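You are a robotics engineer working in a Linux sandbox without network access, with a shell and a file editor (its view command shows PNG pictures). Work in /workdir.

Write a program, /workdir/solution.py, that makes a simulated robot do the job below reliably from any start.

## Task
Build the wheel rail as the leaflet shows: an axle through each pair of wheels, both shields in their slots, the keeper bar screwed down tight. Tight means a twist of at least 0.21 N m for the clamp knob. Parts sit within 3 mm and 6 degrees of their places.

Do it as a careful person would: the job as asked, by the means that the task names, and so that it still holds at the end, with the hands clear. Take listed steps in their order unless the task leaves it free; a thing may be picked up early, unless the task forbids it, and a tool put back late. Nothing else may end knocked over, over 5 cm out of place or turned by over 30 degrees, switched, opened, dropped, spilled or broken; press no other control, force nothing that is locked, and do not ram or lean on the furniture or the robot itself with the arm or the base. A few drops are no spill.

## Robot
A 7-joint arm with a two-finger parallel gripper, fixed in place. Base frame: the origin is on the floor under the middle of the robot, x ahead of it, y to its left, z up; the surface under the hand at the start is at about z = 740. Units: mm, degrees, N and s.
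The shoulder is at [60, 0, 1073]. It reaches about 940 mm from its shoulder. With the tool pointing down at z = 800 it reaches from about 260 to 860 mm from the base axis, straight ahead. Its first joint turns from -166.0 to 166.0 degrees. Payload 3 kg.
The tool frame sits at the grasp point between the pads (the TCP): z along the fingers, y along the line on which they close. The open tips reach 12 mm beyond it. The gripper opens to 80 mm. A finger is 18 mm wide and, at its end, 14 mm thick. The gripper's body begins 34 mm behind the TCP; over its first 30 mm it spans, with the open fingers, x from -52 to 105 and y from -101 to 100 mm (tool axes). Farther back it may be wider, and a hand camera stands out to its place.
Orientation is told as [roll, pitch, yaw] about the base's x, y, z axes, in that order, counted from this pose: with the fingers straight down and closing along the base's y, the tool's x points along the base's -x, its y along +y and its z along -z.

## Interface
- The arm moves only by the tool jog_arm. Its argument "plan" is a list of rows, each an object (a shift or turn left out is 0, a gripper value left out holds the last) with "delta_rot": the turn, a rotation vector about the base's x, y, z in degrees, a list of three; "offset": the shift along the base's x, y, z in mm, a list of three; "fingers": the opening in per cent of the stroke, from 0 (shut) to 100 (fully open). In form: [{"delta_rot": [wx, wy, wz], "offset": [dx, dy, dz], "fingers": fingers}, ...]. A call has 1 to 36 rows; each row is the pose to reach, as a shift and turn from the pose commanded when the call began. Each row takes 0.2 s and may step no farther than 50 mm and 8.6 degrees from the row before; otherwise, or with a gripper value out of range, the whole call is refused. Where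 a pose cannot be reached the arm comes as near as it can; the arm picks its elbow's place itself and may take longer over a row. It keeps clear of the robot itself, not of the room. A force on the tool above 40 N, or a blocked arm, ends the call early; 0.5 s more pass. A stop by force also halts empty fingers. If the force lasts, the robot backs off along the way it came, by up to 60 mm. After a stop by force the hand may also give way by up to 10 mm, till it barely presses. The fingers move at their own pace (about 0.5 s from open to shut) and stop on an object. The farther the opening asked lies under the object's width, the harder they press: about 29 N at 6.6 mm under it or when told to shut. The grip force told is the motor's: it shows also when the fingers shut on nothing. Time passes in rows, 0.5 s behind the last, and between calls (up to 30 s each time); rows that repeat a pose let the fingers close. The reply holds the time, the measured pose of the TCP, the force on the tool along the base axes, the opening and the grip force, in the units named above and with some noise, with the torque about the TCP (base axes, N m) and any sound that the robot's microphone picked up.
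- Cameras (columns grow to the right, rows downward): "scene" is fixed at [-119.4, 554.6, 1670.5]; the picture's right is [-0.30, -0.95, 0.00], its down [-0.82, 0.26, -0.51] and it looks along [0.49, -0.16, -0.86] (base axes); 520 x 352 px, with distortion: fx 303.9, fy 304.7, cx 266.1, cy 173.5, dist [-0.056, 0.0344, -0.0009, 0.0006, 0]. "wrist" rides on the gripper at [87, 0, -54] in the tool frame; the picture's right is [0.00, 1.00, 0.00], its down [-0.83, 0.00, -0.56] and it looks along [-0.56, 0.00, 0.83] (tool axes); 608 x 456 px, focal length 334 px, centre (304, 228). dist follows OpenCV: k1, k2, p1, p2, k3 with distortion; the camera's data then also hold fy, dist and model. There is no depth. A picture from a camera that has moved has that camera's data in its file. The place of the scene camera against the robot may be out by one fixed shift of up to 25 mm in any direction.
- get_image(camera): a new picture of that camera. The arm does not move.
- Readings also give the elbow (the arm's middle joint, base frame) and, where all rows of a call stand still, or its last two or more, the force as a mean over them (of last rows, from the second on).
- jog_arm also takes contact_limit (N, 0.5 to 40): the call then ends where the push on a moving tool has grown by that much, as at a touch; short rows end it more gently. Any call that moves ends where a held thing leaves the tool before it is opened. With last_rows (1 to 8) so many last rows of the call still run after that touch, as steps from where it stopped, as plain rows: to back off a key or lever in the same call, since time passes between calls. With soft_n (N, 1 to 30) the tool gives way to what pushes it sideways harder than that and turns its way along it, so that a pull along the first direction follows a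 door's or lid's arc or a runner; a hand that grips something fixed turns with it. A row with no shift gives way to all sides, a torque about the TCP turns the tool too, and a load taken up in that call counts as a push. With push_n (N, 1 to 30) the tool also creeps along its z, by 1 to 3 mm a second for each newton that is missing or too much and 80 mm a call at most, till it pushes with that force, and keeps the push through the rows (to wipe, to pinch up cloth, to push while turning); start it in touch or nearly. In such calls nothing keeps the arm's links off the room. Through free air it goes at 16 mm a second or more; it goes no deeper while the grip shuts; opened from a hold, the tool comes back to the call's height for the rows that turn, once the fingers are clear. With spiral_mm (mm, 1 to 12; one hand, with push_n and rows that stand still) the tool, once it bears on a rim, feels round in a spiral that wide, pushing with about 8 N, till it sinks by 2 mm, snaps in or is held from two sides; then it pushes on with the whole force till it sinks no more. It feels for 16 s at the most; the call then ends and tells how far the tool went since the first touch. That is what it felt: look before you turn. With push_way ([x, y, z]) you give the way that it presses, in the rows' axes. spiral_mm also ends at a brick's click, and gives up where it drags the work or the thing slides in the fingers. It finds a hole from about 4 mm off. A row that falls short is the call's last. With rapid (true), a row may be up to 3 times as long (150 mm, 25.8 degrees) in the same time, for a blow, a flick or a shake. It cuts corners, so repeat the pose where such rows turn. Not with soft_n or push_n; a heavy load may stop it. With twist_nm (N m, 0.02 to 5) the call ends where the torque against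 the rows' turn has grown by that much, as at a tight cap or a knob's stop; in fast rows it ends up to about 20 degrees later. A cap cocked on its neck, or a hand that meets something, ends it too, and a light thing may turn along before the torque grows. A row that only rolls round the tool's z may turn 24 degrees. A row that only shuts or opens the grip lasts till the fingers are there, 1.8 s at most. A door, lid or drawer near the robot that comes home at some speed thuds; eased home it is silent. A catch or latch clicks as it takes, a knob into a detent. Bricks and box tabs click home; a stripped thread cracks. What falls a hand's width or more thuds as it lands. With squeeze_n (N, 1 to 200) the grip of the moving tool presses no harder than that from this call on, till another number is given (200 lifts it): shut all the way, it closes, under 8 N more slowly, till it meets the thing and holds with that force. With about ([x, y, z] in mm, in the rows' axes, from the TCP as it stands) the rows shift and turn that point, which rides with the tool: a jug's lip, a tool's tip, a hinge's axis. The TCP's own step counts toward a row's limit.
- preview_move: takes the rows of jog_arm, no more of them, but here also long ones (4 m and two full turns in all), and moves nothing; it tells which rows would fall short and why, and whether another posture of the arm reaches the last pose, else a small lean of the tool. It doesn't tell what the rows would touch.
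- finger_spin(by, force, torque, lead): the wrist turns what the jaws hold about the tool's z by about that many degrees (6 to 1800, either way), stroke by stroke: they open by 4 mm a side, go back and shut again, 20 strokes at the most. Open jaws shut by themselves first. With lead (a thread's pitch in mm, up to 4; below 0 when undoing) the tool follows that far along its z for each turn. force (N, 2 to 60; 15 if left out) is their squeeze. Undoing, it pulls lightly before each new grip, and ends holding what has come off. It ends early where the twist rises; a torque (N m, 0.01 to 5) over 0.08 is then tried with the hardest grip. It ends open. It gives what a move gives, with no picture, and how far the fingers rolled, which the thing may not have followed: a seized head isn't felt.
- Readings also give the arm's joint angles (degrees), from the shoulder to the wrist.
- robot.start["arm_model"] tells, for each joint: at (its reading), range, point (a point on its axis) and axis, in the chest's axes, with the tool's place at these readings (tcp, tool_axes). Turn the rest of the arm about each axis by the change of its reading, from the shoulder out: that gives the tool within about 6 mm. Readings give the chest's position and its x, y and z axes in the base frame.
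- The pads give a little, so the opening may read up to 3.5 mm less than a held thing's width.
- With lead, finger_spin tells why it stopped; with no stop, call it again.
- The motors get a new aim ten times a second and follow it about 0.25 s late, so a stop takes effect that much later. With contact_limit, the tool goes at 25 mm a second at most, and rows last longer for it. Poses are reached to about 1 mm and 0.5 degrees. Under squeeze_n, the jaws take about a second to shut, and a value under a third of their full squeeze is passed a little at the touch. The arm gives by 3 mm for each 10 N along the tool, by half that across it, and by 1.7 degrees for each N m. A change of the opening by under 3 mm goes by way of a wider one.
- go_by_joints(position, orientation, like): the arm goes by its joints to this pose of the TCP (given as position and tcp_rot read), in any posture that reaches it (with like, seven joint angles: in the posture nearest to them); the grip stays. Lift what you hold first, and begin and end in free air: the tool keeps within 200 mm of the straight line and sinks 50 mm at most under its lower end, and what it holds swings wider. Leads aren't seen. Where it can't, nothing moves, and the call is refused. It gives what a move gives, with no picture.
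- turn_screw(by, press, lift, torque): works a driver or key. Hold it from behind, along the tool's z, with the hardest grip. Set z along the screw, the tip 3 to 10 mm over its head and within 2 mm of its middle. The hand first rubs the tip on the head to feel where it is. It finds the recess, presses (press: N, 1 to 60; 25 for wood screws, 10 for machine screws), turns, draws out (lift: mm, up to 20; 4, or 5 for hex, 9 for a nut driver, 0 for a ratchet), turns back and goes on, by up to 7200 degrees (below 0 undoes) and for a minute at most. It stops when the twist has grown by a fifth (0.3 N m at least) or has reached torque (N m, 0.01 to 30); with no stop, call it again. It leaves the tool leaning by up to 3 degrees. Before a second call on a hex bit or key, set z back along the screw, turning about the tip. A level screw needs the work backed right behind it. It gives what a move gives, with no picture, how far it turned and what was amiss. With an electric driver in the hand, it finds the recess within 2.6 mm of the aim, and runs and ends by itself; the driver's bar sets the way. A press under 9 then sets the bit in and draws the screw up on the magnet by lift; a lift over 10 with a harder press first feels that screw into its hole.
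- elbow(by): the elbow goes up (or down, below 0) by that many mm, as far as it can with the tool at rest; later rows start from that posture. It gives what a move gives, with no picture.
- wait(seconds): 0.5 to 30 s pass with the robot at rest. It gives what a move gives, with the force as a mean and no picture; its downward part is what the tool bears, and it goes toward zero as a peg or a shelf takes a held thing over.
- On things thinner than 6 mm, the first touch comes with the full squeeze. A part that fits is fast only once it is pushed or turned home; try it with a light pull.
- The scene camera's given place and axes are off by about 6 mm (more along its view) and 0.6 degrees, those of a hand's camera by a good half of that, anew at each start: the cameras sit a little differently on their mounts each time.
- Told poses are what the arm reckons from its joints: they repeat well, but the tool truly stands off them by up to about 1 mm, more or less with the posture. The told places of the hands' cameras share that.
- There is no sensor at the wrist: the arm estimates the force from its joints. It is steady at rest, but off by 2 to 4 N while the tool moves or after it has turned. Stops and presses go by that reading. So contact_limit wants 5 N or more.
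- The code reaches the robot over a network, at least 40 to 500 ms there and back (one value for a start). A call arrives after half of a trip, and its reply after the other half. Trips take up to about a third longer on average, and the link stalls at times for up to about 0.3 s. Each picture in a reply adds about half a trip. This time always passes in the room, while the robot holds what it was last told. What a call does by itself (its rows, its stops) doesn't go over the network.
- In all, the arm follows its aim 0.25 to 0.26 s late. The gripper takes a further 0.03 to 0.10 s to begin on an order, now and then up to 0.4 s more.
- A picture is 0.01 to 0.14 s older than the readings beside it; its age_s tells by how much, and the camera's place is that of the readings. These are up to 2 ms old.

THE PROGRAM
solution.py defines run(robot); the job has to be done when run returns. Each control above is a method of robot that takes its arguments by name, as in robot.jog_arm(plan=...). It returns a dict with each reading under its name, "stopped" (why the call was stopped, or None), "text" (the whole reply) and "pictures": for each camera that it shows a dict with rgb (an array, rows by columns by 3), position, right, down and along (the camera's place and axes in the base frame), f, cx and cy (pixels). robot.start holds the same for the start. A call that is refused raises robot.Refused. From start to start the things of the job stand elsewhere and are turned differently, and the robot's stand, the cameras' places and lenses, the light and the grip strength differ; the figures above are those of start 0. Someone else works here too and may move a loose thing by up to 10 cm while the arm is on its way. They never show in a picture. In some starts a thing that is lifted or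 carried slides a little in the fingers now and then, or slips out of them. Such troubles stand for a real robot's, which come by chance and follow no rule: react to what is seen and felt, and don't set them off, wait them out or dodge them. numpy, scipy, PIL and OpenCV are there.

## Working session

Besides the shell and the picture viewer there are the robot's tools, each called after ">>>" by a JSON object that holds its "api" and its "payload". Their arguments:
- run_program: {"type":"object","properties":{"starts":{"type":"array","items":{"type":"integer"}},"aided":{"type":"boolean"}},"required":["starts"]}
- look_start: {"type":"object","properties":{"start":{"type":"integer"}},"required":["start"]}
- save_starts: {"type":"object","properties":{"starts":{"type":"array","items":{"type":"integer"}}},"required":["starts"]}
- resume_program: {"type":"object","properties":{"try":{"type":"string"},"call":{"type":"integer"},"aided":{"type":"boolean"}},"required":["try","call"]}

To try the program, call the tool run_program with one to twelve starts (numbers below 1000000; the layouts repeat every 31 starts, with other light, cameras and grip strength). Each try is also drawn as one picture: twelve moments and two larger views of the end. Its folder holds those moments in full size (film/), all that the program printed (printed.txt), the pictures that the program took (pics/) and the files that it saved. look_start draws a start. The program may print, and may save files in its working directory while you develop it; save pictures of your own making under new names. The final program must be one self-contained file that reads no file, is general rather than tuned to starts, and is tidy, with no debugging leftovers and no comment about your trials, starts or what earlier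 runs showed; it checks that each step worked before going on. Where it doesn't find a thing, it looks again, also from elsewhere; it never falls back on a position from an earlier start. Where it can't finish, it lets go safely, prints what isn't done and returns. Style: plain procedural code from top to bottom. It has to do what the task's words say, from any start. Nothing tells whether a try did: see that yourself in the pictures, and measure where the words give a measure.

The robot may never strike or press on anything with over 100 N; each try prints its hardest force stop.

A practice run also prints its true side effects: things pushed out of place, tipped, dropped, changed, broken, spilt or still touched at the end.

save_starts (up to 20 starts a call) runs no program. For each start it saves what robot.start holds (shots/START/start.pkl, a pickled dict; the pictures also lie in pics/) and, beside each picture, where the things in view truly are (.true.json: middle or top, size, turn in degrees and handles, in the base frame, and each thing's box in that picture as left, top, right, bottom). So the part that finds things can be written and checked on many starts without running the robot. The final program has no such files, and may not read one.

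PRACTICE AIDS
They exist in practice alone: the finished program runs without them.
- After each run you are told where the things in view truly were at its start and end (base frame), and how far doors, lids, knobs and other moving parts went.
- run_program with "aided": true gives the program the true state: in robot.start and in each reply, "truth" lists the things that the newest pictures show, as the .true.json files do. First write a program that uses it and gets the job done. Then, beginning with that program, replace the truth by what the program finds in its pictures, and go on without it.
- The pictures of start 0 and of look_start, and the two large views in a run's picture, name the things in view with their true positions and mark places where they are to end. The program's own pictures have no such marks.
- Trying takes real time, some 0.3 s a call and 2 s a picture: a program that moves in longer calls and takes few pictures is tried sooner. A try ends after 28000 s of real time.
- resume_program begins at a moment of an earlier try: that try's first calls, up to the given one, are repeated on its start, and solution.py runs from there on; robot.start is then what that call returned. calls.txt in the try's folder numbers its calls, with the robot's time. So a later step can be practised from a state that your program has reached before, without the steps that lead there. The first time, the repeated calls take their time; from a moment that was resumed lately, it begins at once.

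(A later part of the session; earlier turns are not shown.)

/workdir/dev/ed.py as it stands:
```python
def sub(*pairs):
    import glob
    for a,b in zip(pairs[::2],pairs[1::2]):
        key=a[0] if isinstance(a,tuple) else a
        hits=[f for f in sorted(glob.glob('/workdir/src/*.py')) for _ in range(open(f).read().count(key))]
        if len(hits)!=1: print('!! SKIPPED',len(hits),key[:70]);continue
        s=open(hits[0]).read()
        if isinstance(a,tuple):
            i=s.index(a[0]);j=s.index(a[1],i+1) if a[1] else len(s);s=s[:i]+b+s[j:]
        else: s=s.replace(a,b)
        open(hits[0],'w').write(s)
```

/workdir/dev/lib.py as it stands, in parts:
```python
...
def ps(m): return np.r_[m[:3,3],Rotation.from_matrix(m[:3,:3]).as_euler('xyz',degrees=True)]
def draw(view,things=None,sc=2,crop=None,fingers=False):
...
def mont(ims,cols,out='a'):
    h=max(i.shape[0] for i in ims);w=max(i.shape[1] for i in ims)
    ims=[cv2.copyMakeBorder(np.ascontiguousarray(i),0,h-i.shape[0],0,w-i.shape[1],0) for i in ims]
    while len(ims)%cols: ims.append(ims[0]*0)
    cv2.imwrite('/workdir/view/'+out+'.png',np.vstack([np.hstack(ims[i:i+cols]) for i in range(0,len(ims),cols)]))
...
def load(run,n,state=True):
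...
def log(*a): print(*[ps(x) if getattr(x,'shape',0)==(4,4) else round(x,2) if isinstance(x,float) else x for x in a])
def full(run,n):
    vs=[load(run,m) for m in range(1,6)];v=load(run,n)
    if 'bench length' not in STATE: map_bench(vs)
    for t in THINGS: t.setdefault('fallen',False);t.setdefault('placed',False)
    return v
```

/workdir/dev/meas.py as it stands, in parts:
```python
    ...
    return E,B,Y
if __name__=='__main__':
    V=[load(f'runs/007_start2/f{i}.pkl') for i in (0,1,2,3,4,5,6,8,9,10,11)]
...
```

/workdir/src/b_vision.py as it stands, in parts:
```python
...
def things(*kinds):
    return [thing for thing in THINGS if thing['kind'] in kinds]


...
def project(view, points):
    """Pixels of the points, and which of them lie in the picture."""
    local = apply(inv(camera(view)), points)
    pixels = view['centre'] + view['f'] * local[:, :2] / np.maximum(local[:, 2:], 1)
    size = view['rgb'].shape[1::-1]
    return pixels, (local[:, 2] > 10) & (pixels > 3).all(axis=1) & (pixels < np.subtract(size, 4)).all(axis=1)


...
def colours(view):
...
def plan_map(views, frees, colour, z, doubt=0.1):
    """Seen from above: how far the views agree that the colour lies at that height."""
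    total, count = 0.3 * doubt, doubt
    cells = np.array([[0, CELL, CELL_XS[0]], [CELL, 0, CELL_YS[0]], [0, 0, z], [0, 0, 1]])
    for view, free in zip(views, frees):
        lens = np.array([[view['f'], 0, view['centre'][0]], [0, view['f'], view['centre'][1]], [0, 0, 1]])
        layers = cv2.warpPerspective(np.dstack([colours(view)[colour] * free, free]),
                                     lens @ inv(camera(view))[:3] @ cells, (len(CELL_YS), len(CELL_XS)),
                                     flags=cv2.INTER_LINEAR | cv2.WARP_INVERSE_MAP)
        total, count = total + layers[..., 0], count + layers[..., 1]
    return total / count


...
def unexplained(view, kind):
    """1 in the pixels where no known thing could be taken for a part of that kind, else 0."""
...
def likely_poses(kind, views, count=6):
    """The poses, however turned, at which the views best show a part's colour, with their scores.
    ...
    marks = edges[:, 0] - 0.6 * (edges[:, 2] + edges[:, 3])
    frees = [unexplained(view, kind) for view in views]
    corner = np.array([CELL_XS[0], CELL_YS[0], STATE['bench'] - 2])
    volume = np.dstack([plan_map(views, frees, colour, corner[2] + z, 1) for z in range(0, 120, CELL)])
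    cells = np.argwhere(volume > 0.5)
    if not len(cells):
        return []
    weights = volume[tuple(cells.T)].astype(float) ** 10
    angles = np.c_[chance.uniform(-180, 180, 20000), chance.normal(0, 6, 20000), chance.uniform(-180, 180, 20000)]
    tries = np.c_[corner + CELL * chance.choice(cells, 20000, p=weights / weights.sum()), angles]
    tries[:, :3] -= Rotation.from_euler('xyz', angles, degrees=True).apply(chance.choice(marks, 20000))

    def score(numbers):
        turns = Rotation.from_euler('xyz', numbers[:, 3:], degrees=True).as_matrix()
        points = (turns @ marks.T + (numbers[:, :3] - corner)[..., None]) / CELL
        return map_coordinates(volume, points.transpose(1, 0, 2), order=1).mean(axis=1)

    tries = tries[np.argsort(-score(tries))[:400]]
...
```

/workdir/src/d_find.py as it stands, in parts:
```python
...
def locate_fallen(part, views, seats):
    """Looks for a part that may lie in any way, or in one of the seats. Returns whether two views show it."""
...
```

```bash
cd /workdir; awk '$1>=294 && $1<=424' runs/023_start11/log.txt | grep -v fallen | cut -c1-200 | head -120
```

```text
294     . 2 {'squeeze_n': 200} [655.9 194.3 766.9] [0.11 0.04 0.01] [-0.04 0.06 -0.06] [-0.3, 0.1, 0.3] 0.08 6.90 39.30 [13, 40, 4, 107, -5, 31, -13] 
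294 gripped axle 6.90 [0.24 -0.07 0.29] [626.6 18.1 766.8 17.1 -0.00 0.00] True
294   pic 56
294 axle at [-0.75 0.04 0.27 180.0 0.01 -180.0]
296     . 4  [655.9 194.2 786.7] [0.08 -0.07 -0.20] [0.05 0.10 -0.04] [0.6, 0.9, -2.3] 0.03 6.90 38.80 [13, 38, 4, 108, -5, 33, -13] 
299     . 14  [445.6 436.0 881.8] [-0.03 0.27 -0.20] [-0.11 0.19 0.23] [0.0, 0.8, -2.3] -0.05 6.90 39.50 [32, 22, 16, 120, -9, 39, -1] 
299   pic 57
299 held axle 0.89 [0.00 0.11 -0.36] [-0.00 -0.59 0.08] [0.89 0.51 0.44 0.39 0.24]
299 measure frame 0.89 1.00 [0.17 -0.53 0.00 -0.00 0.00 -0.05]
301     . 4  [445.2 435.1 798.0] [-0.30 -0.05 0.15] [0.21 -0.02 0.10] [0.6, 0.2, -0.6] 0.08 6.90 38.50 [34, 32, 13, 119, -13, 30, 1] 
303     . 4 {'contact_limit': 7} [445.4 434.9 784.7] [-0.10 -0.25 -0.15] [0.13 0.03 0.10] [-1.8, 0.2, -1.6] -0.08 6.90 39.40 [34, 34, 12, 118, -14, 29, 2] 
305     . 8 {'contact_limit': 12} [462.4 460.7 784.8] [-0.30 0.06 -0.04] [0.09 0.02 0.07] [-0.2, -2.6, -0.5] 0.05 6.90 38.80 [35, 37, 12, 111, -14, 32, 2] 
305 axle in 0 0 0.12
307     . 3  [462.6 460.6 784.8] [-0.01 -0.06 -0.03] [0.06 0.02 0.05] [0.1, -1.9, 0.2] 0.08 15.00 0.00 [35, 37, 12, 111, -14, 32, 2] 
308     . 3  [445.4 434.9 785.1] [0.37 0.18 0.17] [-0.17 -0.24 0.22] [1.5, 1.7, 1.2] 0.00 15.00 0.10 [35, 33, 12, 119, -15, 28, 2] 
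309     . 2  [445.4 434.9 785.0] [0.26 0.12 0.02] [-0.21 -0.12 0.15] [0.6, 1.7, 0.7] 0.02 0.00 30.50 [35, 33, 12, 118, -15, 28, 2] 
309 TROUBLE the fingers did not get the axle's tail [445.4 434.9 785.0 -179.7 -0.10 -123.8] 0.00
309   pic 58
312     . 10  [579.1 433.4 927.8] [-0.09 -0.18 -0.03] [-0.22 -0.19 -0.33] [0.1, -2.1, -0.1] 0.03 79.80 0.00 [31, 41, 11, 77, -7, 77, 4] 
312   pic 59
314     . 6  [448.4 440.8 915.5] [-0.12 -0.04 -0.15] [-0.08 0.07 0.01] [3.0, 0.1, -0.2] -0.22 79.80 0.10 [36, 33, 15, 93, -7, 81, 4] 
314   pic 60
316     . 7  [424.2 570.4 928.1] [0.02 0.37 0.27] [-0.03 0.14 0.21] [0.9, -1.4, 0.8] -0.07 79.80 0.10 [44, 42, 17, 77, -11, 77, 5] 
316   pic 61
316 measure frame 0.81 0.98 [-0.19 -0.15 0.00 -0.00 -0.00 0.07]
316 measure axle board 0.87 1.00 [0.11 -0.64 0.00 -0.00 0.00 0.07]
316 measure shield tray 0.84 0.96 [-0.30 0.23 0.00 0.00 0.00 -0.01]
322     . 7  [346.9 703.2 948.9] [0.38 0.50 -0.04] [-0.08 -0.19 -0.23] [0.7, -2.1, 0.7] 0.01 79.80 0.10 [55, 48, 20, 66, -16, 68, 7] 
322   pic 62
324     . 6  [237.0 666.1 927.7] [-0.73 -0.44 -0.13] [0.22 0.04 -0.03] [0.7, -1.0, -0.9] -0.04 79.80 0.00 [59, 45, 22, 72, -15, 79, 7] 
324   pic 63
326     . 6  [160.6 752.4 948.8] [-0.23 0.26 -0.14] [-0.22 -0.17 -0.18] [-0.7, 0.1, 0.3] -0.14 79.80 0.00 [67, 49, 24, 66, -19, 68, 8] 
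326   pic 64
326 measure frame 0.76 1.00 [0.02 -1.09 -0.00 0.00 -0.00 -0.01]
326 measure wheel tray 0.78 1.00 [-0.30 0.06 0.00 0.00 -0.00 0.04]
332     . 16  [347.8 345.7 1099.6] [-0.09 -0.16 -0.40] [0.12 0.14 0.01] [0.9, 0.2, 0.4] -0.20 79.80 0.00 [33, -5, 16, 118, 1, 87, -1] 
332   pic 65
336     . 12  [658.1 196.2 1099.7] [-0.29 -0.85 -0.30] [-0.04 0.15 0.17] [-0.3, 1.3, 1.6] 0.23 79.80 0.10 [20, 29, 2, 71, -11, 100, 4] 
336   pic 66
338     . 8  [554.5 390.0 1100.4] [-0.41 0.17 0.40] [0.07 0.06 -0.06] [2.0, -1.4, 1.0] 0.05 79.80 0.10 [29, 29, 12, 70, -5, 100, 3] 
338   pic 67
340     . 9  [354.0 557.8 1099.6] [0.43 0.38 -0.40] [-0.13 -0.04 -0.29] [-0.2, -1.8, 0.2] -0.03 79.80 0.10 [46, 30, 21, 70, -9, 100, 5] 
340   pic 68
343     . 9  [123.6 626.3 1100.4] [0.22 -0.50 0.40] [0.05 -0.01 -0.12] [0.7, -1.0, 0.6] -0.08 79.80 0.10 [58, 32, 32, 71, -3, 99, 4] 
343   pic 69
348     . 9  [285.2 761.7 948.9] [0.61 -0.46 -0.04] [0.10 -0.03 0.01] [0.9, -3.0, 0.4] -0.12 79.80 0.00 [64, 60, 20, 44, -18, 77, 5] 
348   pic 70
350     . 6  [179.4 716.3 928.0] [-0.15 0.41 0.17] [0.20 -0.03 -0.14] [0.5, -1.8, 1.0] -0.25 79.80 0.00 [68, 55, 22, 54, -17, 87, 6] 
350   pic 71
352     . 6  [94.7 793.8 948.7] [-0.01 -0.00 -0.24] [0.01 0.20 0.20] [-0.9, -0.3, 0.4] -0.27 79.80 0.00 [77, 61, 23, 43, -20, 78, 5] 
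352   pic 72
352 measure wheel tray 0.81 0.98 [0.13 -0.14 0.00 -0.00 0.00 -0.03]
352 TROUBLE a place to look at is out of reach [94.7 793.8 948.7 179.8 0.00 -92.1] 79.80
352   pic 73
361     . 26  [681.6 158.2 882.0] [0.04 -0.04 0.00] [0.04 -0.22 0.35] [1.3, -1.4, -0.8] 0.10 79.80 0.10 [8, 29, 6, 106, -4, 43, -18] 
361   pic 74
361 measure axle board 0.95 1.00 [-0.22 0.86 -0.00 -0.00 -0.00 -0.14]
361 measure axle 0.74 0.88 [0.90 0.14 -0.01 0.00 0.00 -0.07]
363     . 5  [683.0 159.6 788.8] [0.34 0.13 -0.03] [0.11 0.20 0.06] [0.7, -0.3, 2.2] 0.11 20.70 0.10 [9, 40, 5, 104, -5, 35, -17] 
364     . 6 {'contact_limit': 9} [682.4 159.5 766.4] [-0.26 0.03 -0.43] [0.11 0.20 0.06] [1.0, -0.6, -0.3] -0.05 20.70 0.10 [9, 42, 5, 103, -6, 33, -17] 
366     . 2 {'squeeze_n': 200} [682.3 159.4 766.2] [-0.28 -0.08 -0.50] [0.07 0.14 0.04] [1.6, -1.1, -0.9] -0.03 6.90 38.80 [9, 42, 5, 103, -6, 33, -17] 
366 gripped axle 6.90 [-0.19 -0.17 -0.43] [642.8 14.4 766.8 21.0 -0.00 0.00] True
366   pic 75
366 axle at [0.32 0.06 -0.45 180.0 0.01 -179.9]
367     . 4  [682.4 159.7 786.6] [-0.10 0.25 0.05] [0.05 0.10 0.03] [-0.4, -0.8, -3.1] 0.02 6.90 39.20 [9, 40, 5, 104, -5, 35, -17] 
371     . 15  [445.5 435.5 882.5] [0.25 0.36 0.50] [-0.16 0.11 -0.29] [-0.5, -1.6, -3.0] -0.18 6.90 39.00 [30, 22, 17, 120, -10, 39, 0] 
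371   pic 76
371 held axle 0.88 [-0.00 0.08 -0.32] [-0.00 -0.22 0.03] [0.88 0.62 0.57 0.46 0.37]
371 measure frame 0.87 1.00 [0.39 1.30 0.00 -0.00 0.00 -0.03]
373     . 4  [446.3 436.0 796.9] [-0.03 0.04 -0.25] [-0.04 -0.09 -0.20] [-1.4, 0.6, -1.1] -0.18 6.90 39.10 [33, 32, 14, 118, -15, 30, 3] 
374     . 4 {'contact_limit': 7} [446.2 436.1 785.1] [-0.13 0.14 0.95] [0.13 -0.21 -0.20] [0.5, -3.3, 2.0] 0.09 6.90 39.10 [33, 34, 13, 118, -16, 29, 3] 
376     . 8 {'contact_limit': 12} [453.8 447.1 786.8] [-9.12 -13.5 2.65] [-0.08 -0.03 -0.14] [-0.1, 1.5, 3.0] 0.04 6.90 38.50 [34, 35, 13, 115, -15, 30, 3] ["stopped in row 6: the force on the tool ch
376 axle in 0 0 16.26
377     . 3  [451.6 443.7 784.8] [0.57 0.76 0.65] [0.26 -0.26 0.36] [1.3, 4.4, 7.7] 0.08 6.90 39.50 [34, 35, 13, 116, -16, 29, 3] 
378     . 6 {'contact_limit': 12} [454.0 446.2 785.0] [-8.92 -14.4 1.85] [0.01 -0.09 0.36] [-0.6, -1.7, -0.8] -0.04 6.90 39.00 [34, 35, 13, 115, -16, 30, 3] ["stopped in row 3: the force on the tool c
378 axle in 0 -1 16.90
380     . 3  [450.8 442.1 784.0] [0.12 -0.31 -0.15] [0.01 -0.09 -0.14] [0.6, -2.9, -3.2] -0.13 6.90 38.90 [34, 35, 13, 116, -16, 29, 3] 
381     . 6 {'contact_limit': 12} [455.5 448.9 785.8] [-8.41 -11.0 1.65] [0.01 -0.09 -0.14] [-3.1, -1.1, 4.3] -0.02 7.10 38.90 [34, 35, 13, 115, -15, 31, 3] ["stopped in row 4: the force on the tool c
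381 axle in 1.20 0 13.82
382     . 3  [453.1 445.1 784.0] [0.70 0.14 -0.15] [0.09 -0.14 -0.14] [0.4, 0.6, 4.5] 0.02 7.10 39.00 [34, 35, 13, 116, -16, 30, 3] 
384     . 5 {'contact_limit': 12} [455.1 448.1 785.1] [-6.83 -13.1 0.95] [-0.13 -0.12 -0.24] [-0.6, -4.1, 4.6] 0.05 7.10 38.70 [34, 36, 13, 115, -16, 31, 3] ["stopped in row 3: the force on the tool c
384 axle in -1.20 0 14.71
385     . 3  [452.1 445.5 783.7] [0.20 1.27 -0.45] [0.26 0.11 0.16] [-1.9, -0.5, 3.2] 0.10 7.10 38.50 [34, 35, 14, 115, -15, 30, 3] 
386     . 5 {'contact_limit': 12} [455.6 449.2 785.0] [-7.32 -11.4 -0.15] [0.15 0.30 0.16] [-1.1, -0.1, 2.4] -0.06 7.10 39.30 [34, 36, 14, 114, -15, 31, 2] ["stopped in row 4: the force on the tool ch
386 axle in 0 1 13.52
388     . 3  [452.4 446.0 784.0] [-0.17 0.79 -0.15] [0.03 -0.23 0.16] [0.1, 0.7, -0.5] -0.02 7.10 39.20 [34, 35, 13, 115, -16, 30, 3] 
389     . 5 {'contact_limit': 12} [455.9 449.8 785.2] [-9.01 -9.43 1.55] [0.12 -0.28 0.26] [-3.1, -2.9, 3.3] -0.04 7.10 39.20 [34, 36, 13, 114, -16, 30, 3] ["stopped in row 4: the force on the tool ch
389 axle in 2.40 -0.50 12.85
390     . 3  [453.2 445.7 783.4] [0.26 -0.07 -0.75] [-0.27 0.22 -0.24] [-1.0, -0.1, 0.6] 0.02 7.10 39.50 [34, 35, 13, 115, -15, 30, 3] 
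391     . 5 {'contact_limit': 12} [455.4 450.4 785.3] [-5.53 -11.5 1.65] [-0.21 0.30 -0.24] [-1.8, -4.1, 4.2] 0.03 7.10 38.80 [34, 36, 13, 114, -15, 31, 3] ["stopped in row 4: the force on the tool ch
391 axle in -2.40 -0.50 12.63
393     . 3  [453.8 447.5 783.8] [0.74 1.55 -0.35] [0.42 -0.01 -0.24] [-0.2, -1.1, 6.1] 0.03 7.10 38.80 [34, 35, 14, 115, -15, 30, 3] 
394     . 5 {'contact_limit': 12} [454.9 448.8 783.7] [-8.02 -11.8 1.55] [0.31 0.19 -0.24] [-2.9, -1.9, 3.8] -0.05 7.10 38.70 [34, 36, 14, 115, -15, 30, 3] ["stopped in row 3: the force on the tool ch
394 axle in 0 -2 14.24
395     . 3  [452.7 445.0 782.0] [0.54 0.39 -2.15] [-0.24 -0.28 0.26] [0.8, 1.8, 0.0] -0.09 7.10 39.00 [34, 35, 13, 115, -16, 30, 3] 
397     . 5 {'contact_limit': 12} [457.7 452.7 786.0] [-5.22 -7.87 -0.15] [0.01 -0.45 0.26] [0.4, -4.4, 5.0] -0.08 7.10 39.20 [34, 36, 13, 114, -16, 31, 3] ["stopped in row 5: the force on the tool ch
397 axle in 0 2 9.44
398     . 3  [454.7 448.7 783.4] [-0.15 0.11 -0.75] [0.12 0.08 0.06] [0.8, -3.1, 4.9] -0.04 7.10 39.50 [34, 36, 13, 115, -16, 30, 3] 
400     . 5  [446.1 436.0 780.8] [-0.23 0.04 -3.35] [-0.01 0.13 -0.10] [-0.4, -1.8, -0.5] -0.04 7.10 39.20 [33, 34, 13, 118, -16, 29, 3] 
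400 TROUBLE the axle does not go into the first wheel [446.1 436.0 780.8 179.9 -0.30 -124.0] 7.10
400   pic 77
403     . 12  [492.1 399.3 880.3] [-113.8 132.8 -1.70] [-0.03 0.48 15.3] [-0.5, -2.5, 0.3] 0.00 0.00 30.30 [26, 23, 16, 118, -9, 40, -1] 
403 TROUBLE the axle has slipped out of the fingers [492.1 399.3 880.3 179.7 -0.60 -129.2] 0.00
403   pic 78
405     . 7  [632.6 377.0 915.6] [-0.30 -0.67 -0.05] [-0.09 -0.18 0.06] [-0.4, -1.0, -0.1] -0.06 80.00 0.00 [28, 55, 9, 53, -7, 97, 2] 
405   pic 79
407     . 7  [475.6 380.1 916.4] [0.09 -0.11 0.75] [0.00 -0.13 -0.21] [0.5, -2.7, -0.2] -0.10 80.00 0.00 [29, 28, 14, 100, -6, 78, 4] 
407   pic 80
410     . 7  [486.4 537.8 916.0] [0.47 -0.19 0.35] [-0.06 -0.07 0.08] [1.1, -1.5, 0.4] -0.06 80.00 0.00 [43, 56, 15, 52, -11, 98, 4] 
410   pic 81
410 measure frame 0.80 0.97 [-0.19 -0.17 -0.00 -0.00 0.00 0.06]
410 measure axle board 0.88 1.00 [0.14 -0.73 0.00 -0.00 0.00 0.12]
410 measure shield tray 0.78 0.85 [0.00 0.20 0.00 0.00 0.00 0.01]
410 sought axle True [447.2 420.5 752.8 0.00 8.93 -132.1]
416     . 8  [445.3 417.3 882.0] [0.42 -0.64 0.00] [0.11 0.17 0.04] [-0.3, -0.9, 1.0] -0.06 80.00 0.00 [29, 17, 16, 129, -11, 24, 7] 
416   pic 82
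416 measure axle 0.76 1.00 [0.03 -0.02 -0.18 0.89 0.46 -0.19]
418     . 5  [444.6 417.7 776.3] [0.11 -0.36 -0.09] [0.04 0.17 0.33] [-1.4, -2.2, -0.1] 0.06 21.20 0.00 [36, 32, 7, 127, -20, 12, 15] 
419     . 6 {'contact_limit': 9} [445.5 419.5 767.9] [-1.65 -0.99 13.2] [0.26 0.11 0.44] [1.7, 1.3, 0.8] 0.02 21.20 0.10 [37, 33, 7, 126, -20, 11, 15] ["stopped in row 5: the force on the tool changed
420     . 2  [444.8 418.2 776.0] [0.31 0.14 -0.39] [-0.36 -0.26 -0.37] [2.5, 1.8, 1.1] -0.01 21.20 0.00 [38, 32, 6, 127, -20, 12, 16] 
```

```bash
cd /workdir; cat > /tmp/v.py <<'E'
exec(open('dev/lib.py').read())
ims=[]
for n in (59,60,61,82):
    v=load('023_start11',n); ims.append(draw(v,[],sc=1.3))
mont(ims,2)
E
python /tmp/v.py
```

```text
(no output)
```

View /workdir/view/a.png

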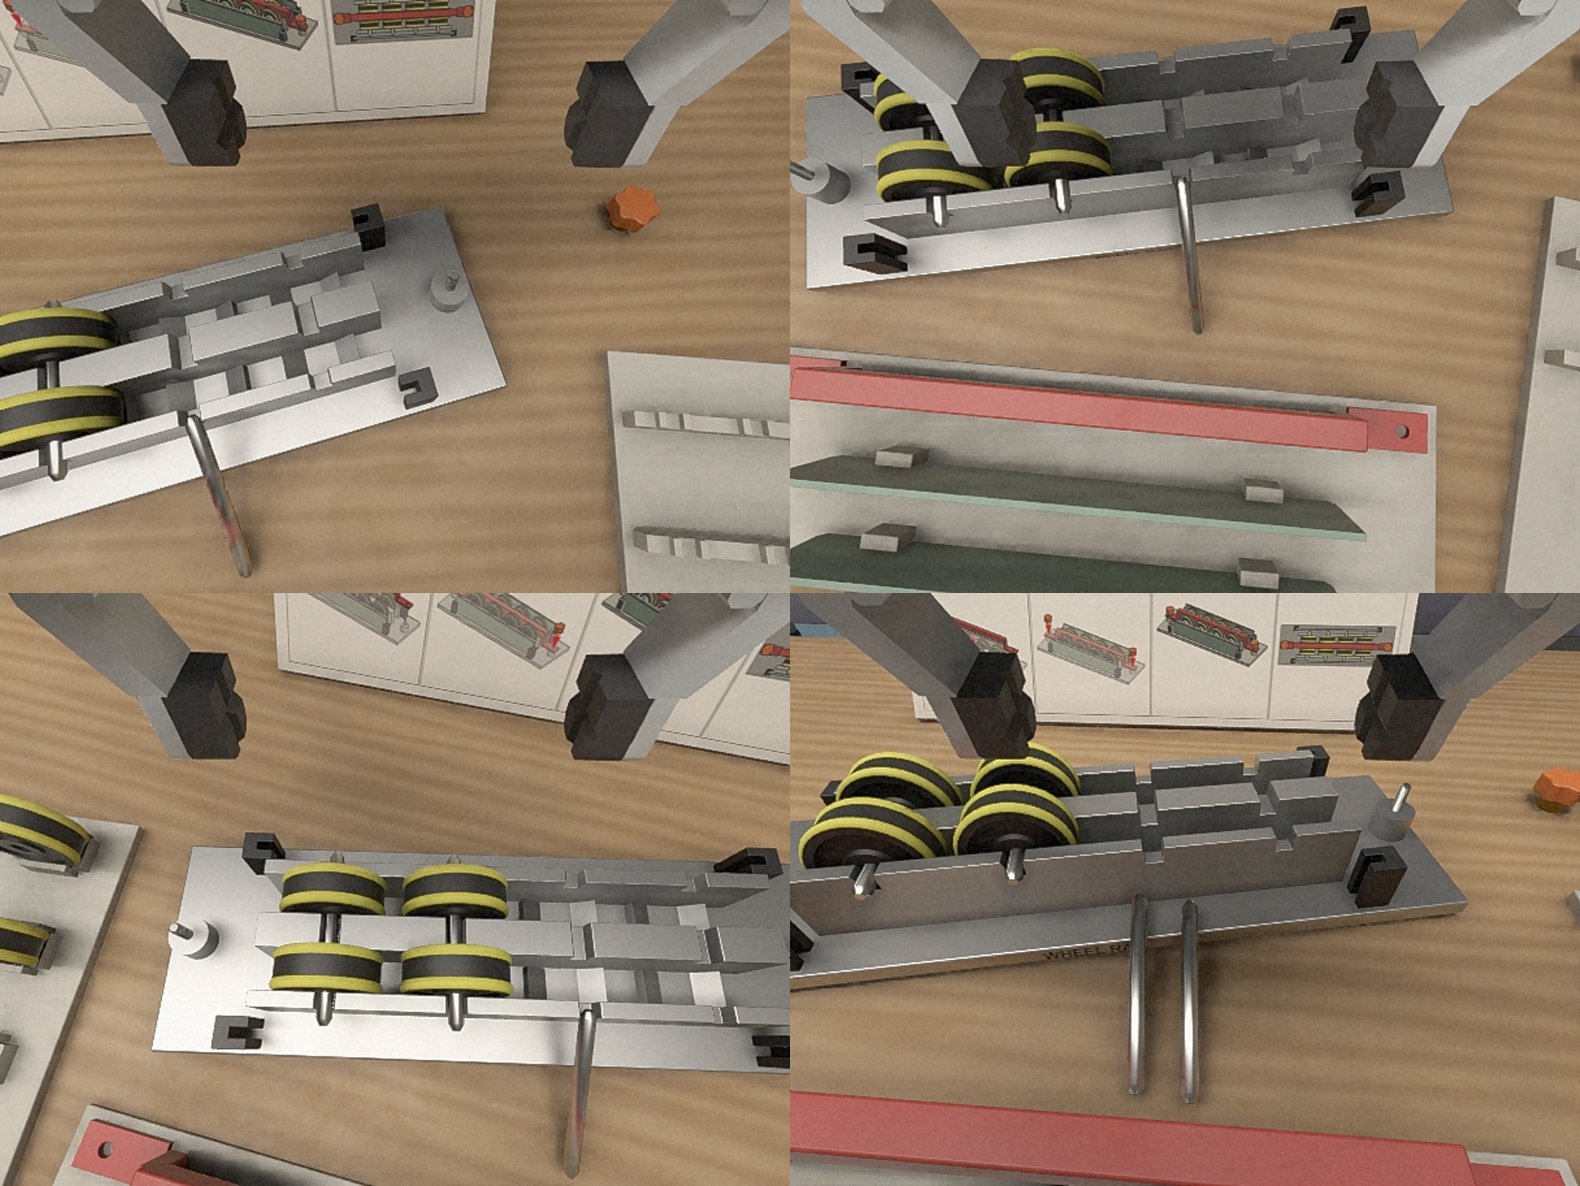

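```bash
cd /workdir; cat > /tmp/e.py <<'E'
exec(open('dev/ed.py').read())
sub("""    angles = np.c_[chance.uniform(-180, 180, 20000), chance.normal(0, 6, 20000), chance.uniform(-180, 180, 20000)]
""","""    angles = np.c_[chance.uniform(-180, 180, 20000), chance.laplace(0, 12, 20000), chance.uniform(-180, 180, 20000)]
""")
E
python /tmp/e.py; cat > /tmp/t.py <<'E'
exec(open('dev/lib.py').read())
run=sys.argv[1];ns=list(map(int,sys.argv[2].split(',')));kind=sys.argv[3]
vs=[load(run,n) for n in ns]; full(run,ns[-1])
part=[t for t in things(kind) if t['lost']][0]
t=time.time()
for s,p in likely_poses(kind,vs): print(round(s,2),ps(p))
print(time.time()-t)
print(locate_fallen(part,vs,[]),ps(part['pose']),time.time()-t)
E
python /tmp/t.py 023_start11 59,60,61 axle
```

```text
0.62 [251.43 721.84 773.41 -54.05  42.36 122.22]
0.62 [ 248.26  727.59  765.2  -167.32  -36.68  -56.39]
0.62 [258.67 710.99 783.9  -32.17 -41.33 -57.26]
0.61 [253.2  720.96 770.59  20.64 -37.59 -56.37]
0.61 [255.65 716.55 775.3   61.15 -38.26 -56.31]
0.61 [254.04 716.23 780.5   10.18  41.83 124.35]
1.1294536590576172
fallen axle 0.48 1.0 0 False [255.42 718.18 772.56   0.    37.83 122.16]
fallen axle 0.52 0.67 0 False [252.88 719.99 765.68   0.   -31.29 -56.82]
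fallen axle 0.52 1.0 0 False [258.73 709.67 781.85  -0.   -38.65 -56.37]
fallen axle 0.57 1.0 0 False [254.7  717.41 768.68   0.   -33.98 -53.34]
fallen axle 0.7 1.0 0 False [258.47 712.29 771.81  -0.   -32.87 -51.87]
fallen axle 0.54 0.33 0 False [260.63 711.97 782.57   0.    38.45 129.02]
fallen axle 0.0 0.0 0 False [256.2  718.94 747.95   0.    -4.76 124.99]
fallen axle 0.0 0.0 0 False [245.45 735.22 754.89   0.    -3.3  -53.61]
fallen axle 0.48 0.54 86 False [464.54 463.86 779.75   0.    -5.04  55.39]
False [462.7  461.41 784.88   0.1   -0.1   56.08] 2.7908425331115723
```

```bash
cd /workdir; cat > /tmp/v.py <<'E'
exec(open('dev/lib.py').read())
ims=[]
vs=[load('023_start11',n) for n in (59,60,61)]
for v in vs:
    m=colours(v)['shiny']*unexplained(v,'axle')
    im=v['rgb'][:,:,::-1].astype('B').copy(); im[m>0]=(255,0,255); ims.append(im[::-1,::-1])
mont(ims,2)
E
python /tmp/v.py
```

```text
(no output)
```

View /workdir/view/a.png

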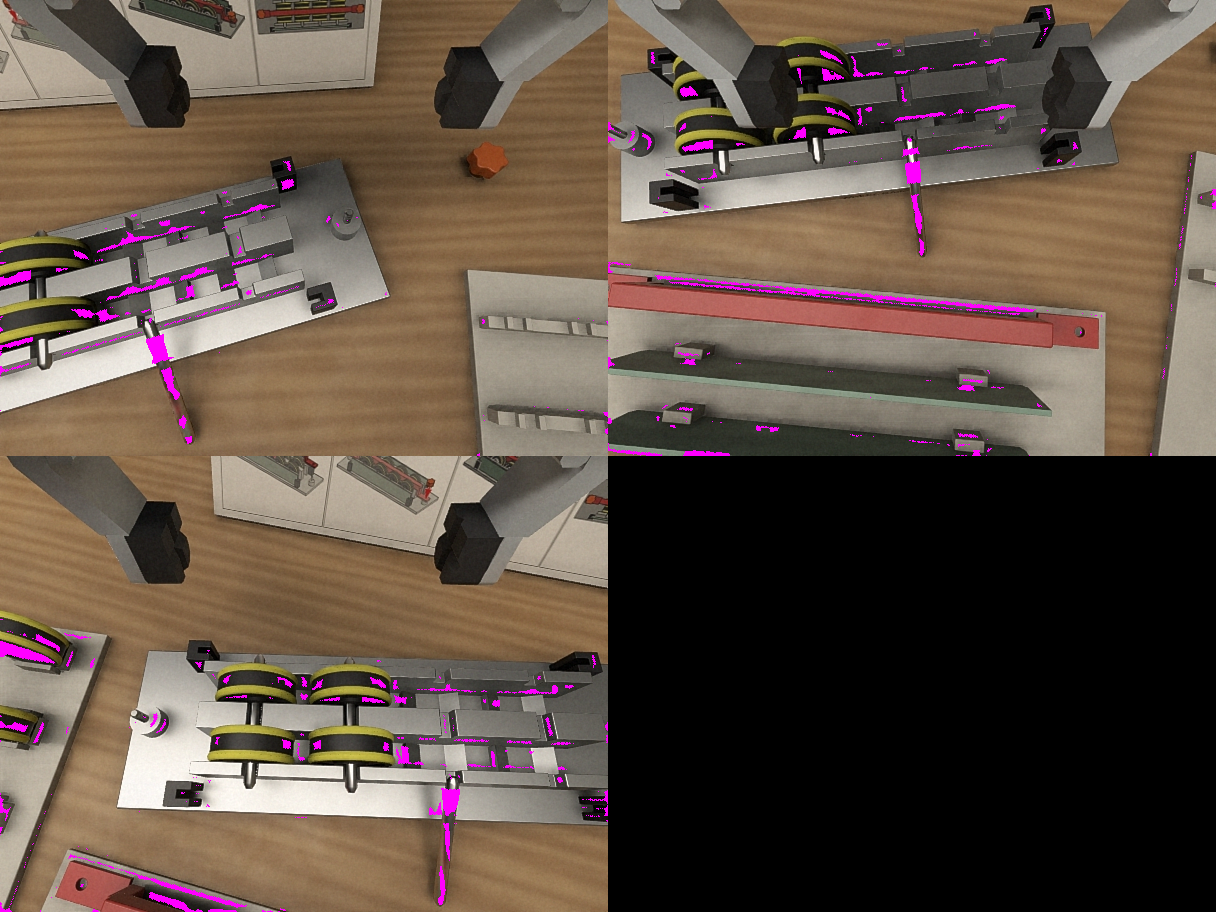

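```bash
cd /workdir; cat > dev/t_seek.py <<'E'
exec(open('dev/lib.py').read())
import re
cases=[]
for run in sorted(glob.glob('runs/02[1-9]_*')+glob.glob('runs/0[3-9]*')):
    if not os.path.exists(run+'/log.txt'): continue
    pics=[]
    for l in open(run+'/log.txt'):
        m=re.search(r'pic (\d+)',l)
        if m: pics.append(int(m[1]))
        m=re.search(r'sought (\w+) True \[(.*)\]',l)
        if m and m[1] in sys.argv[1:]:
            v=list(map(float,m[2].split()))
            if not cases or norm(np.subtract(cases[-1][3][:3],v[:3]))>25: cases.append((run[5:],pics[-3:],m[1],v))
if 'axle' in sys.argv: cases.append(('023_start11',[59,60,61],'axle',[447,437,763,0,0,0]))
for run,ns,kind,v in cases:
    vs=[load(run,n) for n in ns]; full(run,ns[-1])
    r=likely_poses(kind,vs)
    print(run,ns[-1],kind,[ (round(float(s),2),int(norm(p[:3,3]-v[:3]))) for s,p in r])
E
python dev/t_seek.py axle wheel > /tmp/before.txt; cat > /tmp/e.py <<'E'
exec(open('dev/ed.py').read())
sub("""    return total / count
""","""    return total / np.maximum(count, 3 * doubt)
""")
E
python /tmp/e.py; python dev/t_seek.py axle wheel > /tmp/after.txt; paste -d'\n' /tmp/before.txt /tmp/after.txt
```

```text
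bench [495. 423.   0.   0.   0. 135.] 1397.24 90
bench [495. 423.   0.   0.   0. 135.] 1397.24 90
021_start10 17 wheel [(0.47, 4), (0.46, 3), (0.46, 4), (0.45, 7), (0.45, 6), (0.45, 1)]
021_start10 17 wheel [(0.47, 4), (0.47, 2), (0.46, 3), (0.45, 6), (0.45, 6), (0.44, 5)]
bench [495. 423.   0.   0.   0. 135.] 1397.24 90
bench [495. 423.   0.   0.   0. 135.] 1397.24 90
021_start10 30 wheel [(0.54, 0), (0.47, 6), (0.47, 7), (0.46, 7), (0.45, 7), (0.43, 14)]
021_start10 30 wheel [(0.54, 0), (0.49, 6), (0.49, 5), (0.48, 6), (0.48, 4), (0.46, 8)]
bench [495. 423.   0.   0.   0. 135.] 1397.24 90
bench [495. 423.   0.   0.   0. 135.] 1397.24 90
021_start10 34 wheel [(0.47, 4), (0.46, 2), (0.45, 6), (0.45, 3), (0.45, 6), (0.43, 5)]
021_start10 34 wheel [(0.47, 4), (0.46, 3), (0.45, 5), (0.45, 4), (0.44, 5), (0.44, 7)]
bench [495. 423.   0.   0.   0. 135.] 1397.24 90
bench [495. 423.   0.   0.   0. 135.] 1397.24 90
021_start10 55 wheel [(0.31, 299), (0.31, 296), (0.31, 291), (0.31, 287), (0.31, 284), (0.31, 294)]
021_start10 55 wheel []
bench [495. 423.   0.   0.   0. 135.] 1397.24 90
bench [495. 423.   0.   0.   0. 135.] 1397.24 90
021_start10 74 wheel [(0.47, 5), (0.46, 2), (0.45, 3), (0.45, 1), (0.44, 6), (0.44, 5)]
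021_start10 74 wheel [(0.46, 5), (0.46, 3), (0.45, 2), (0.45, 4), (0.44, 5), (0.44, 7)]
bench [560. 492.   0.   0.   0. 135.] 1397.24 27
bench [560. 492.   0.   0.   0. 135.] 1397.24 27
021_start12 14 wheel [(0.53, 0), (0.48, 6), (0.48, 3), (0.47, 5), (0.46, 11), (0.45, 6)]
021_start12 14 wheel [(0.53, 0), (0.48, 7), (0.47, 3), (0.46, 7), (0.45, 11), (0.45, 6)]
bench [560. 492.   0.   0.   0. 135.] 1397.24 27
bench [560. 492.   0.   0.   0. 135.] 1397.24 27
021_start12 25 wheel []
021_start12 25 wheel []
bench [560. 492.   0.   0.   0. 135.] 1397.24 27
bench [560. 492.   0.   0.   0. 135.] 1397.24 27
021_start12 30 wheel [(0.57, 2), (0.52, 4), (0.49, 4), (0.48, 5), (0.45, 10), (0.44, 17)]
021_start12 30 wheel [(0.57, 1), (0.51, 5), (0.49, 4), (0.49, 6), (0.47, 4), (0.45, 11)]
bench [560. 492.   0.   0.   0. 135.] 1397.24 27
bench [560. 492.   0.   0.   0. 135.] 1397.24 27
021_start12 38 wheel [(0.48, 3), (0.47, 6), (0.45, 7), (0.45, 5), (0.44, 1), (0.44, 1)]
021_start12 38 wheel [(0.48, 4), (0.48, 6), (0.46, 0), (0.45, 6), (0.45, 5), (0.45, 10)]
bench [560. 492.   0.   0.   0. 135.] 1397.24 27
bench [560. 492.   0.   0.   0. 135.] 1397.24 27
021_start12 43 wheel [(0.53, 2), (0.53, 1), (0.48, 6), (0.46, 17), (0.44, 9), (0.44, 15)]
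021_start12 43 wheel [(0.53, 2), (0.52, 1), (0.52, 5), (0.48, 6), (0.46, 18), (0.45, 5)]
bench [560. 492.   0.   0.   0. 135.] 1397.24 27
bench [560. 492.   0.   0.   0. 135.] 1397.24 27
021_start12 54 wheel [(0.32, 54), (0.31, 52), (0.31, 49), (0.31, 48), (0.31, 56), (0.31, 48)]
021_start12 54 wheel [(0.14, 51), (0.14, 61), (0.14, 78), (0.14, 91), (0.14, 85), (0.14, 53)]
bench [560. 492.   0.   0.   0. 135.] 1397.24 27
bench [560. 492.   0.   0.   0. 135.] 1397.24 27
021_start12 59 wheel [(0.57, 0), (0.5, 5), (0.5, 7), (0.5, 5), (0.44, 10), (0.43, 13)]
021_start12 59 wheel [(0.57, 0), (0.5, 5), (0.5, 6), (0.49, 5), (0.48, 3), (0.46, 9)]
bench [560. 492.   0.   0.   0. 135.] 1397.24 27
bench [560. 492.   0.   0.   0. 135.] 1397.24 27
021_start12 67 wheel [(0.6, 7), (0.59, 10), (0.57, 4), (0.57, 12), (0.56, 15), (0.51, 14)]
021_start12 67 wheel [(0.6, 8), (0.58, 10), (0.57, 5), (0.57, 11), (0.56, 14), (0.53, 1)]
bench [560. 492.   0.   0.   0. 135.] 1397.24 27
bench [560. 492.   0.   0.   0. 135.] 1397.24 27
021_start12 83 wheel [(0.43, 67), (0.42, 68), (0.42, 67), (0.42, 64), (0.42, 67), (0.42, 66)]
021_start12 83 wheel [(0.34, 67), (0.34, 67), (0.34, 67), (0.33, 69), (0.33, 68), (0.33, 65)]
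bench [700. 198.   0.   0.   0.  90.] 1396.0 45
bench [700. 198.   0.   0.   0.  90.] 1396.0 45
021_start16 17 wheel [(0.32, 195), (0.32, 189), (0.32, 192), (0.32, 185), (0.32, 195), (0.32, 192)]
021_start16 17 wheel []
bench [529. 459.   0.   0.   0. 135.] 1400.07 78
bench [529. 459.   0.   0.   0. 135.] 1400.07 78
021_start2 30 wheel [(0.58, 2), (0.56, 8), (0.54, 5), (0.52, 6), (0.51, 14), (0.5, 11)]
021_start2 30 wheel [(0.58, 1), (0.57, 7), (0.53, 5), (0.52, 6), (0.51, 13), (0.51, 7)]
bench [529. 459.   0.   0.   0. 135.] 1400.07 78
bench [529. 459.   0.   0.   0. 135.] 1400.07 78
021_start2 41 wheel []
021_start2 41 wheel []
bench [529. 459.   0.   0.   0. 135.] 1400.07 78
bench [529. 459.   0.   0.   0. 135.] 1400.07 78
021_start2 46 wheel [(0.56, 1), (0.49, 6), (0.48, 4), (0.48, 7), (0.45, 14), (0.44, 18)]
021_start2 46 wheel [(0.56, 1), (0.49, 1), (0.48, 6), (0.48, 5), (0.47, 5), (0.45, 6)]
bench [529. 459.   0.   0.   0. 135.] 1400.07 78
bench [529. 459.   0.   0.   0. 135.] 1400.07 78
021_start2 57 wheel [(0.5, 1), (0.49, 3), (0.47, 6), (0.46, 4), (0.46, 6), (0.44, 5)]
021_start2 57 wheel [(0.5, 0), (0.48, 3), (0.47, 4), (0.46, 6), (0.46, 5), (0.46, 5)]
bench [529. 459.   0.   0.   0. 135.] 1400.07 78
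bench [529. 459.   0.   0.   0. 135.] 1400.07 78
021_start2 73 wheel [(0.31, 176), (0.31, 156), (0.31, 200), (0.31, 190), (0.31, 165), (0.31, 156)]
021_start2 73 wheel []
022_start10 14 wheel [(0.55, 1), (0.5, 4), (0.49, 2), (0.49, 5), (0.47, 5), (0.47, 7)]
022_start10 14 wheel [(0.55, 1), (0.49, 6), (0.48, 6), (0.47, 6), (0.47, 3), (0.44, 5)]
022_start10 23 wheel [(0.31, 122), (0.3, 122), (0.3, 122), (0.3, 127), (0.3, 126), (0.3, 125)]
022_start10 23 wheel []
022_start10 28 wheel [(0.57, 4), (0.55, 9), (0.54, 6), (0.54, 12), (0.53, 2), (0.52, 15)]
022_start10 28 wheel [(0.57, 4), (0.55, 6), (0.55, 10), (0.54, 2), (0.51, 9), (0.51, 16)]
022_start10 94 wheel [(0.46, 144), (0.46, 144), (0.45, 143), (0.45, 144), (0.45, 144), (0.43, 144)]
022_start10 94 wheel []
022_start10 99 wheel [(0.56, 1), (0.51, 82), (0.51, 3), (0.51, 82), (0.51, 5), (0.5, 83)]
022_start10 99 wheel [(0.56, 2), (0.51, 4), (0.51, 5), (0.45, 8), (0.44, 8), (0.43, 11)]
022_start10 110 wheel [(0.53, 3), (0.52, 1), (0.51, 13), (0.51, 6), (0.51, 8), (0.51, 17)]
022_start10 110 wheel [(0.48, 3), (0.47, 6), (0.47, 0), (0.46, 10), (0.44, 16), (0.43, 9)]
022_start10 115 wheel [(0.54, 50), (0.54, 50), (0.52, 50), (0.51, 51), (0.51, 1), (0.51, 50)]
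022_start10 115 wheel [(0.53, 50), (0.52, 50), (0.51, 1), (0.51, 50), (0.51, 50), (0.49, 1)]
022_start10 129 wheel [(0.53, 109), (0.51, 110), (0.5, 109), (0.49, 111), (0.48, 110), (0.47, 108)]
022_start10 129 wheel [(0.53, 110), (0.5, 110), (0.5, 109), (0.5, 109), (0.48, 108), (0.47, 110)]
022_start10 139 wheel [(0.57, 6), (0.56, 7), (0.56, 11), (0.55, 3), (0.55, 10), (0.54, 14)]
022_start10 139 wheel [(0.57, 6), (0.56, 7), (0.56, 9), (0.56, 5), (0.55, 14), (0.54, 11)]
022_start12 17 wheel [(0.51, 1), (0.48, 5), (0.47, 7), (0.47, 4), (0.45, 3), (0.45, 10)]
022_start12 17 wheel [(0.51, 1), (0.49, 4), (0.48, 6), (0.47, 5), (0.47, 4), (0.47, 4)]
022_start12 22 wheel [(0.51, 2), (0.49, 6), (0.49, 0), (0.48, 4), (0.48, 9), (0.47, 4)]
022_start12 22 wheel [(0.49, 2), (0.47, 0), (0.46, 0), (0.45, 3), (0.45, 9), (0.44, 5)]
022_start12 27 wheel [(0.56, 1), (0.48, 5), (0.48, 7), (0.48, 2), (0.46, 7), (0.46, 9)]
022_start12 27 wheel [(0.56, 1), (0.5, 5), (0.47, 5), (0.46, 11), (0.45, 8), (0.44, 8)]
022_start12 38 wheel [(0.31, 183), (0.3, 185), (0.3, 182), (0.3, 181), (0.3, 190), (0.3, 188)]
022_start12 38 wheel []
022_start12 59 wheel [(0.32, 39), (0.32, 44), (0.32, 41), (0.32, 50), (0.32, 39), (0.32, 43)]
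022_start12 59 wheel [(0.16, 46), (0.16, 44), (0.16, 45), (0.16, 48), (0.16, 46), (0.16, 76)]
022_start12 64 wheel [(0.57, 1), (0.5, 4), (0.49, 5), (0.46, 8), (0.45, 9), (0.45, 8)]
022_start12 64 wheel [(0.57, 1), (0.5, 4), (0.49, 5), (0.46, 8), (0.45, 9), (0.45, 8)]
022_start16 17 wheel [(0.32, 190), (0.32, 193), (0.32, 187), (0.32, 185), (0.32, 188), (0.32, 186)]
022_start16 17 wheel []
022_start16 27 wheel [(0.55, 1), (0.48, 6), (0.48, 7), (0.46, 10), (0.45, 12), (0.44, 4)]
022_start16 27 wheel [(0.54, 1), (0.49, 7), (0.47, 7), (0.46, 10), (0.46, 1), (0.45, 12)]
022_start16 48 wheel []
022_start16 48 wheel []
022_start16 53 wheel [(0.56, 2), (0.53, 3), (0.51, 4), (0.46, 5), (0.44, 10), (0.44, 9)]
022_start16 53 wheel [(0.56, 2), (0.53, 3), (0.51, 4), (0.46, 5), (0.44, 10), (0.44, 9)]
022_start16 72 wheel []
022_start16 72 wheel []
022_start16 77 wheel [(0.57, 1), (0.53, 8), (0.5, 11), (0.5, 7), (0.48, 5), (0.48, 12)]
022_start16 77 wheel [(0.57, 1), (0.53, 8), (0.5, 11), (0.5, 7), (0.48, 5), (0.48, 12)]
022_start2 25 wheel []
022_start2 25 wheel []
022_start2 54 wheel [(0.56, 0), (0.52, 4), (0.5, 5), (0.5, 6), (0.47, 3), (0.45, 8)]
022_start2 54 wheel [(0.56, 0), (0.53, 4), (0.51, 2), (0.5, 6), (0.5, 5), (0.45, 12)]
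022_start2 62 wheel [(0.53, 3), (0.52, 5), (0.52, 5), (0.52, 1), (0.51, 3), (0.51, 6)]
022_start2 62 wheel [(0.53, 2), (0.53, 4), (0.52, 5), (0.52, 6), (0.51, 0), (0.51, 8)]
022_start2 67 wheel [(0.56, 5), (0.54, 2), (0.54, 6), (0.53, 9), (0.53, 6), (0.53, 10)]
022_start2 67 wheel [(0.56, 5), (0.54, 2), (0.54, 6), (0.53, 9), (0.53, 6), (0.53, 10)]
023_start11 42 axle [(0.59, 268), (0.58, 153), (0.58, 261), (0.56, 156), (0.56, 154), (0.56, 250)]
023_start11 42 axle [(0.47, 143), (0.46, 140), (0.46, 147), (0.45, 151), (0.45, 156), (0.42, 152)]
023_start11 81 axle [(0.64, 3), (0.62, 24), (0.62, 11), (0.61, 5), (0.59, 13), (0.59, 17)]
023_start11 81 axle [(0.63, 0), (0.62, 2), (0.59, 8), (0.59, 24), (0.57, 11), (0.57, 16)]
023_start22 61 axle [(0.54, 137), (0.53, 179), (0.52, 160), (0.46, 329), (0.46, 339), (0.46, 128)]
023_start22 61 axle [(0.4, 63), (0.39, 178), (0.38, 63), (0.36, 136), (0.34, 95), (0.34, 139)]
023_start22 142 axle [(0.56, 54), (0.55, 51), (0.55, 44), (0.55, 49), (0.54, 47), (0.53, 37)]
023_start22 142 axle [(0.49, 35), (0.49, 53), (0.49, 47), (0.48, 45), (0.48, 44), (0.48, 46)]
023_start24 122 axle [(0.6, 179), (0.59, 166), (0.58, 130), (0.58, 185), (0.58, 160), (0.58, 125)]
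023_start24 122 axle [(0.48, 0), (0.48, 167), (0.47, 128), (0.47, 37), (0.46, 181), (0.45, 33)]
023_start24 131 axle [(0.66, 0), (0.64, 2), (0.59, 7), (0.59, 3), (0.59, 4), (0.58, 13)]
023_start24 131 axle [(0.59, 1), (0.58, 2), (0.56, 12), (0.56, 2), (0.55, 13), (0.55, 6)]
023_start24 144 axle [(0.58, 247), (0.58, 4), (0.57, 242), (0.56, 234), (0.56, 239), (0.54, 231)]
023_start24 144 axle [(0.55, 3), (0.54, 5), (0.5, 5), (0.49, 8), (0.49, 12), (0.49, 34)]
023_start11 61 axle [(0.62, 345), (0.62, 352), (0.62, 333), (0.61, 343), (0.61, 338), (0.61, 339)]
023_start11 61 axle [(0.5, 46), (0.49, 52), (0.48, 39), (0.47, 47), (0.47, 43), (0.47, 44)]
```

```bash
cd /workdir; cat > dev/t_seek.py <<'E'
exec(open('dev/lib.py').read())
import re
cases=[]
for run in sorted(glob.glob('runs/02[2-9]_*')+glob.glob('runs/0[3-9]*')):
    if not os.path.exists(run+'/log.txt'): continue
    pics=[]
    for l in open(run+'/log.txt'):
        m=re.search(r'pic (\d+)',l)
        if m: pics.append(int(m[1]))
        m=re.search(r'sought (\w+) True \[(.*)\]',l)
        if m and m[1] in sys.argv[1:]:
            v=list(map(float,m[2].split()))
            if not cases or norm(np.subtract(cases[-1][3][:3],v[:3]))>25: cases.append((run[5:],pics[-3:],m[1],v))
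if 'axle' in sys.argv: cases.append(('023_start11',[59,60,61],'axle',[447,437,763,0,0,0]))
def go():
  for run,ns,kind,v in cases:
    vs=[load(run,n) for n in ns]; full(run,ns[-1])
    r=likely_poses(kind,vs)
    print(run,ns[-1],kind,sum(project(w,[v[:3]])[1][0] for w in vs),[ (round(float(s),2),int(norm(p[:3,3]-v[:3]))) for s,p in r[:4]])
if __name__=='__main__' and 'go' in sys.argv: go()
E
cat > /tmp/v.py <<'E'
import sys;sys.argv=['','axle']
exec(open('dev/t_seek.py').read())
ims=[]
for run,ns,kind,v in cases:
    row=[]
    for n in ns:
        w=load(run,n); px,ok=project(w,[v[:3]]); x,y=px[0].astype(int)
        im=w['rgb'][:,:,::-1].astype('B').copy(); im2=im.copy(); im2[colours(w)['shiny']*unexplained(w,'axle')>0]=(255,0,255)
        for i in (im,im2): ims.append(cv2.getRectSubPix(i,(200,170),(float(x),float(y)))[::-1,::-1])
mont(ims,6)
E
python /tmp/v.py
```

```text
(no output)
```

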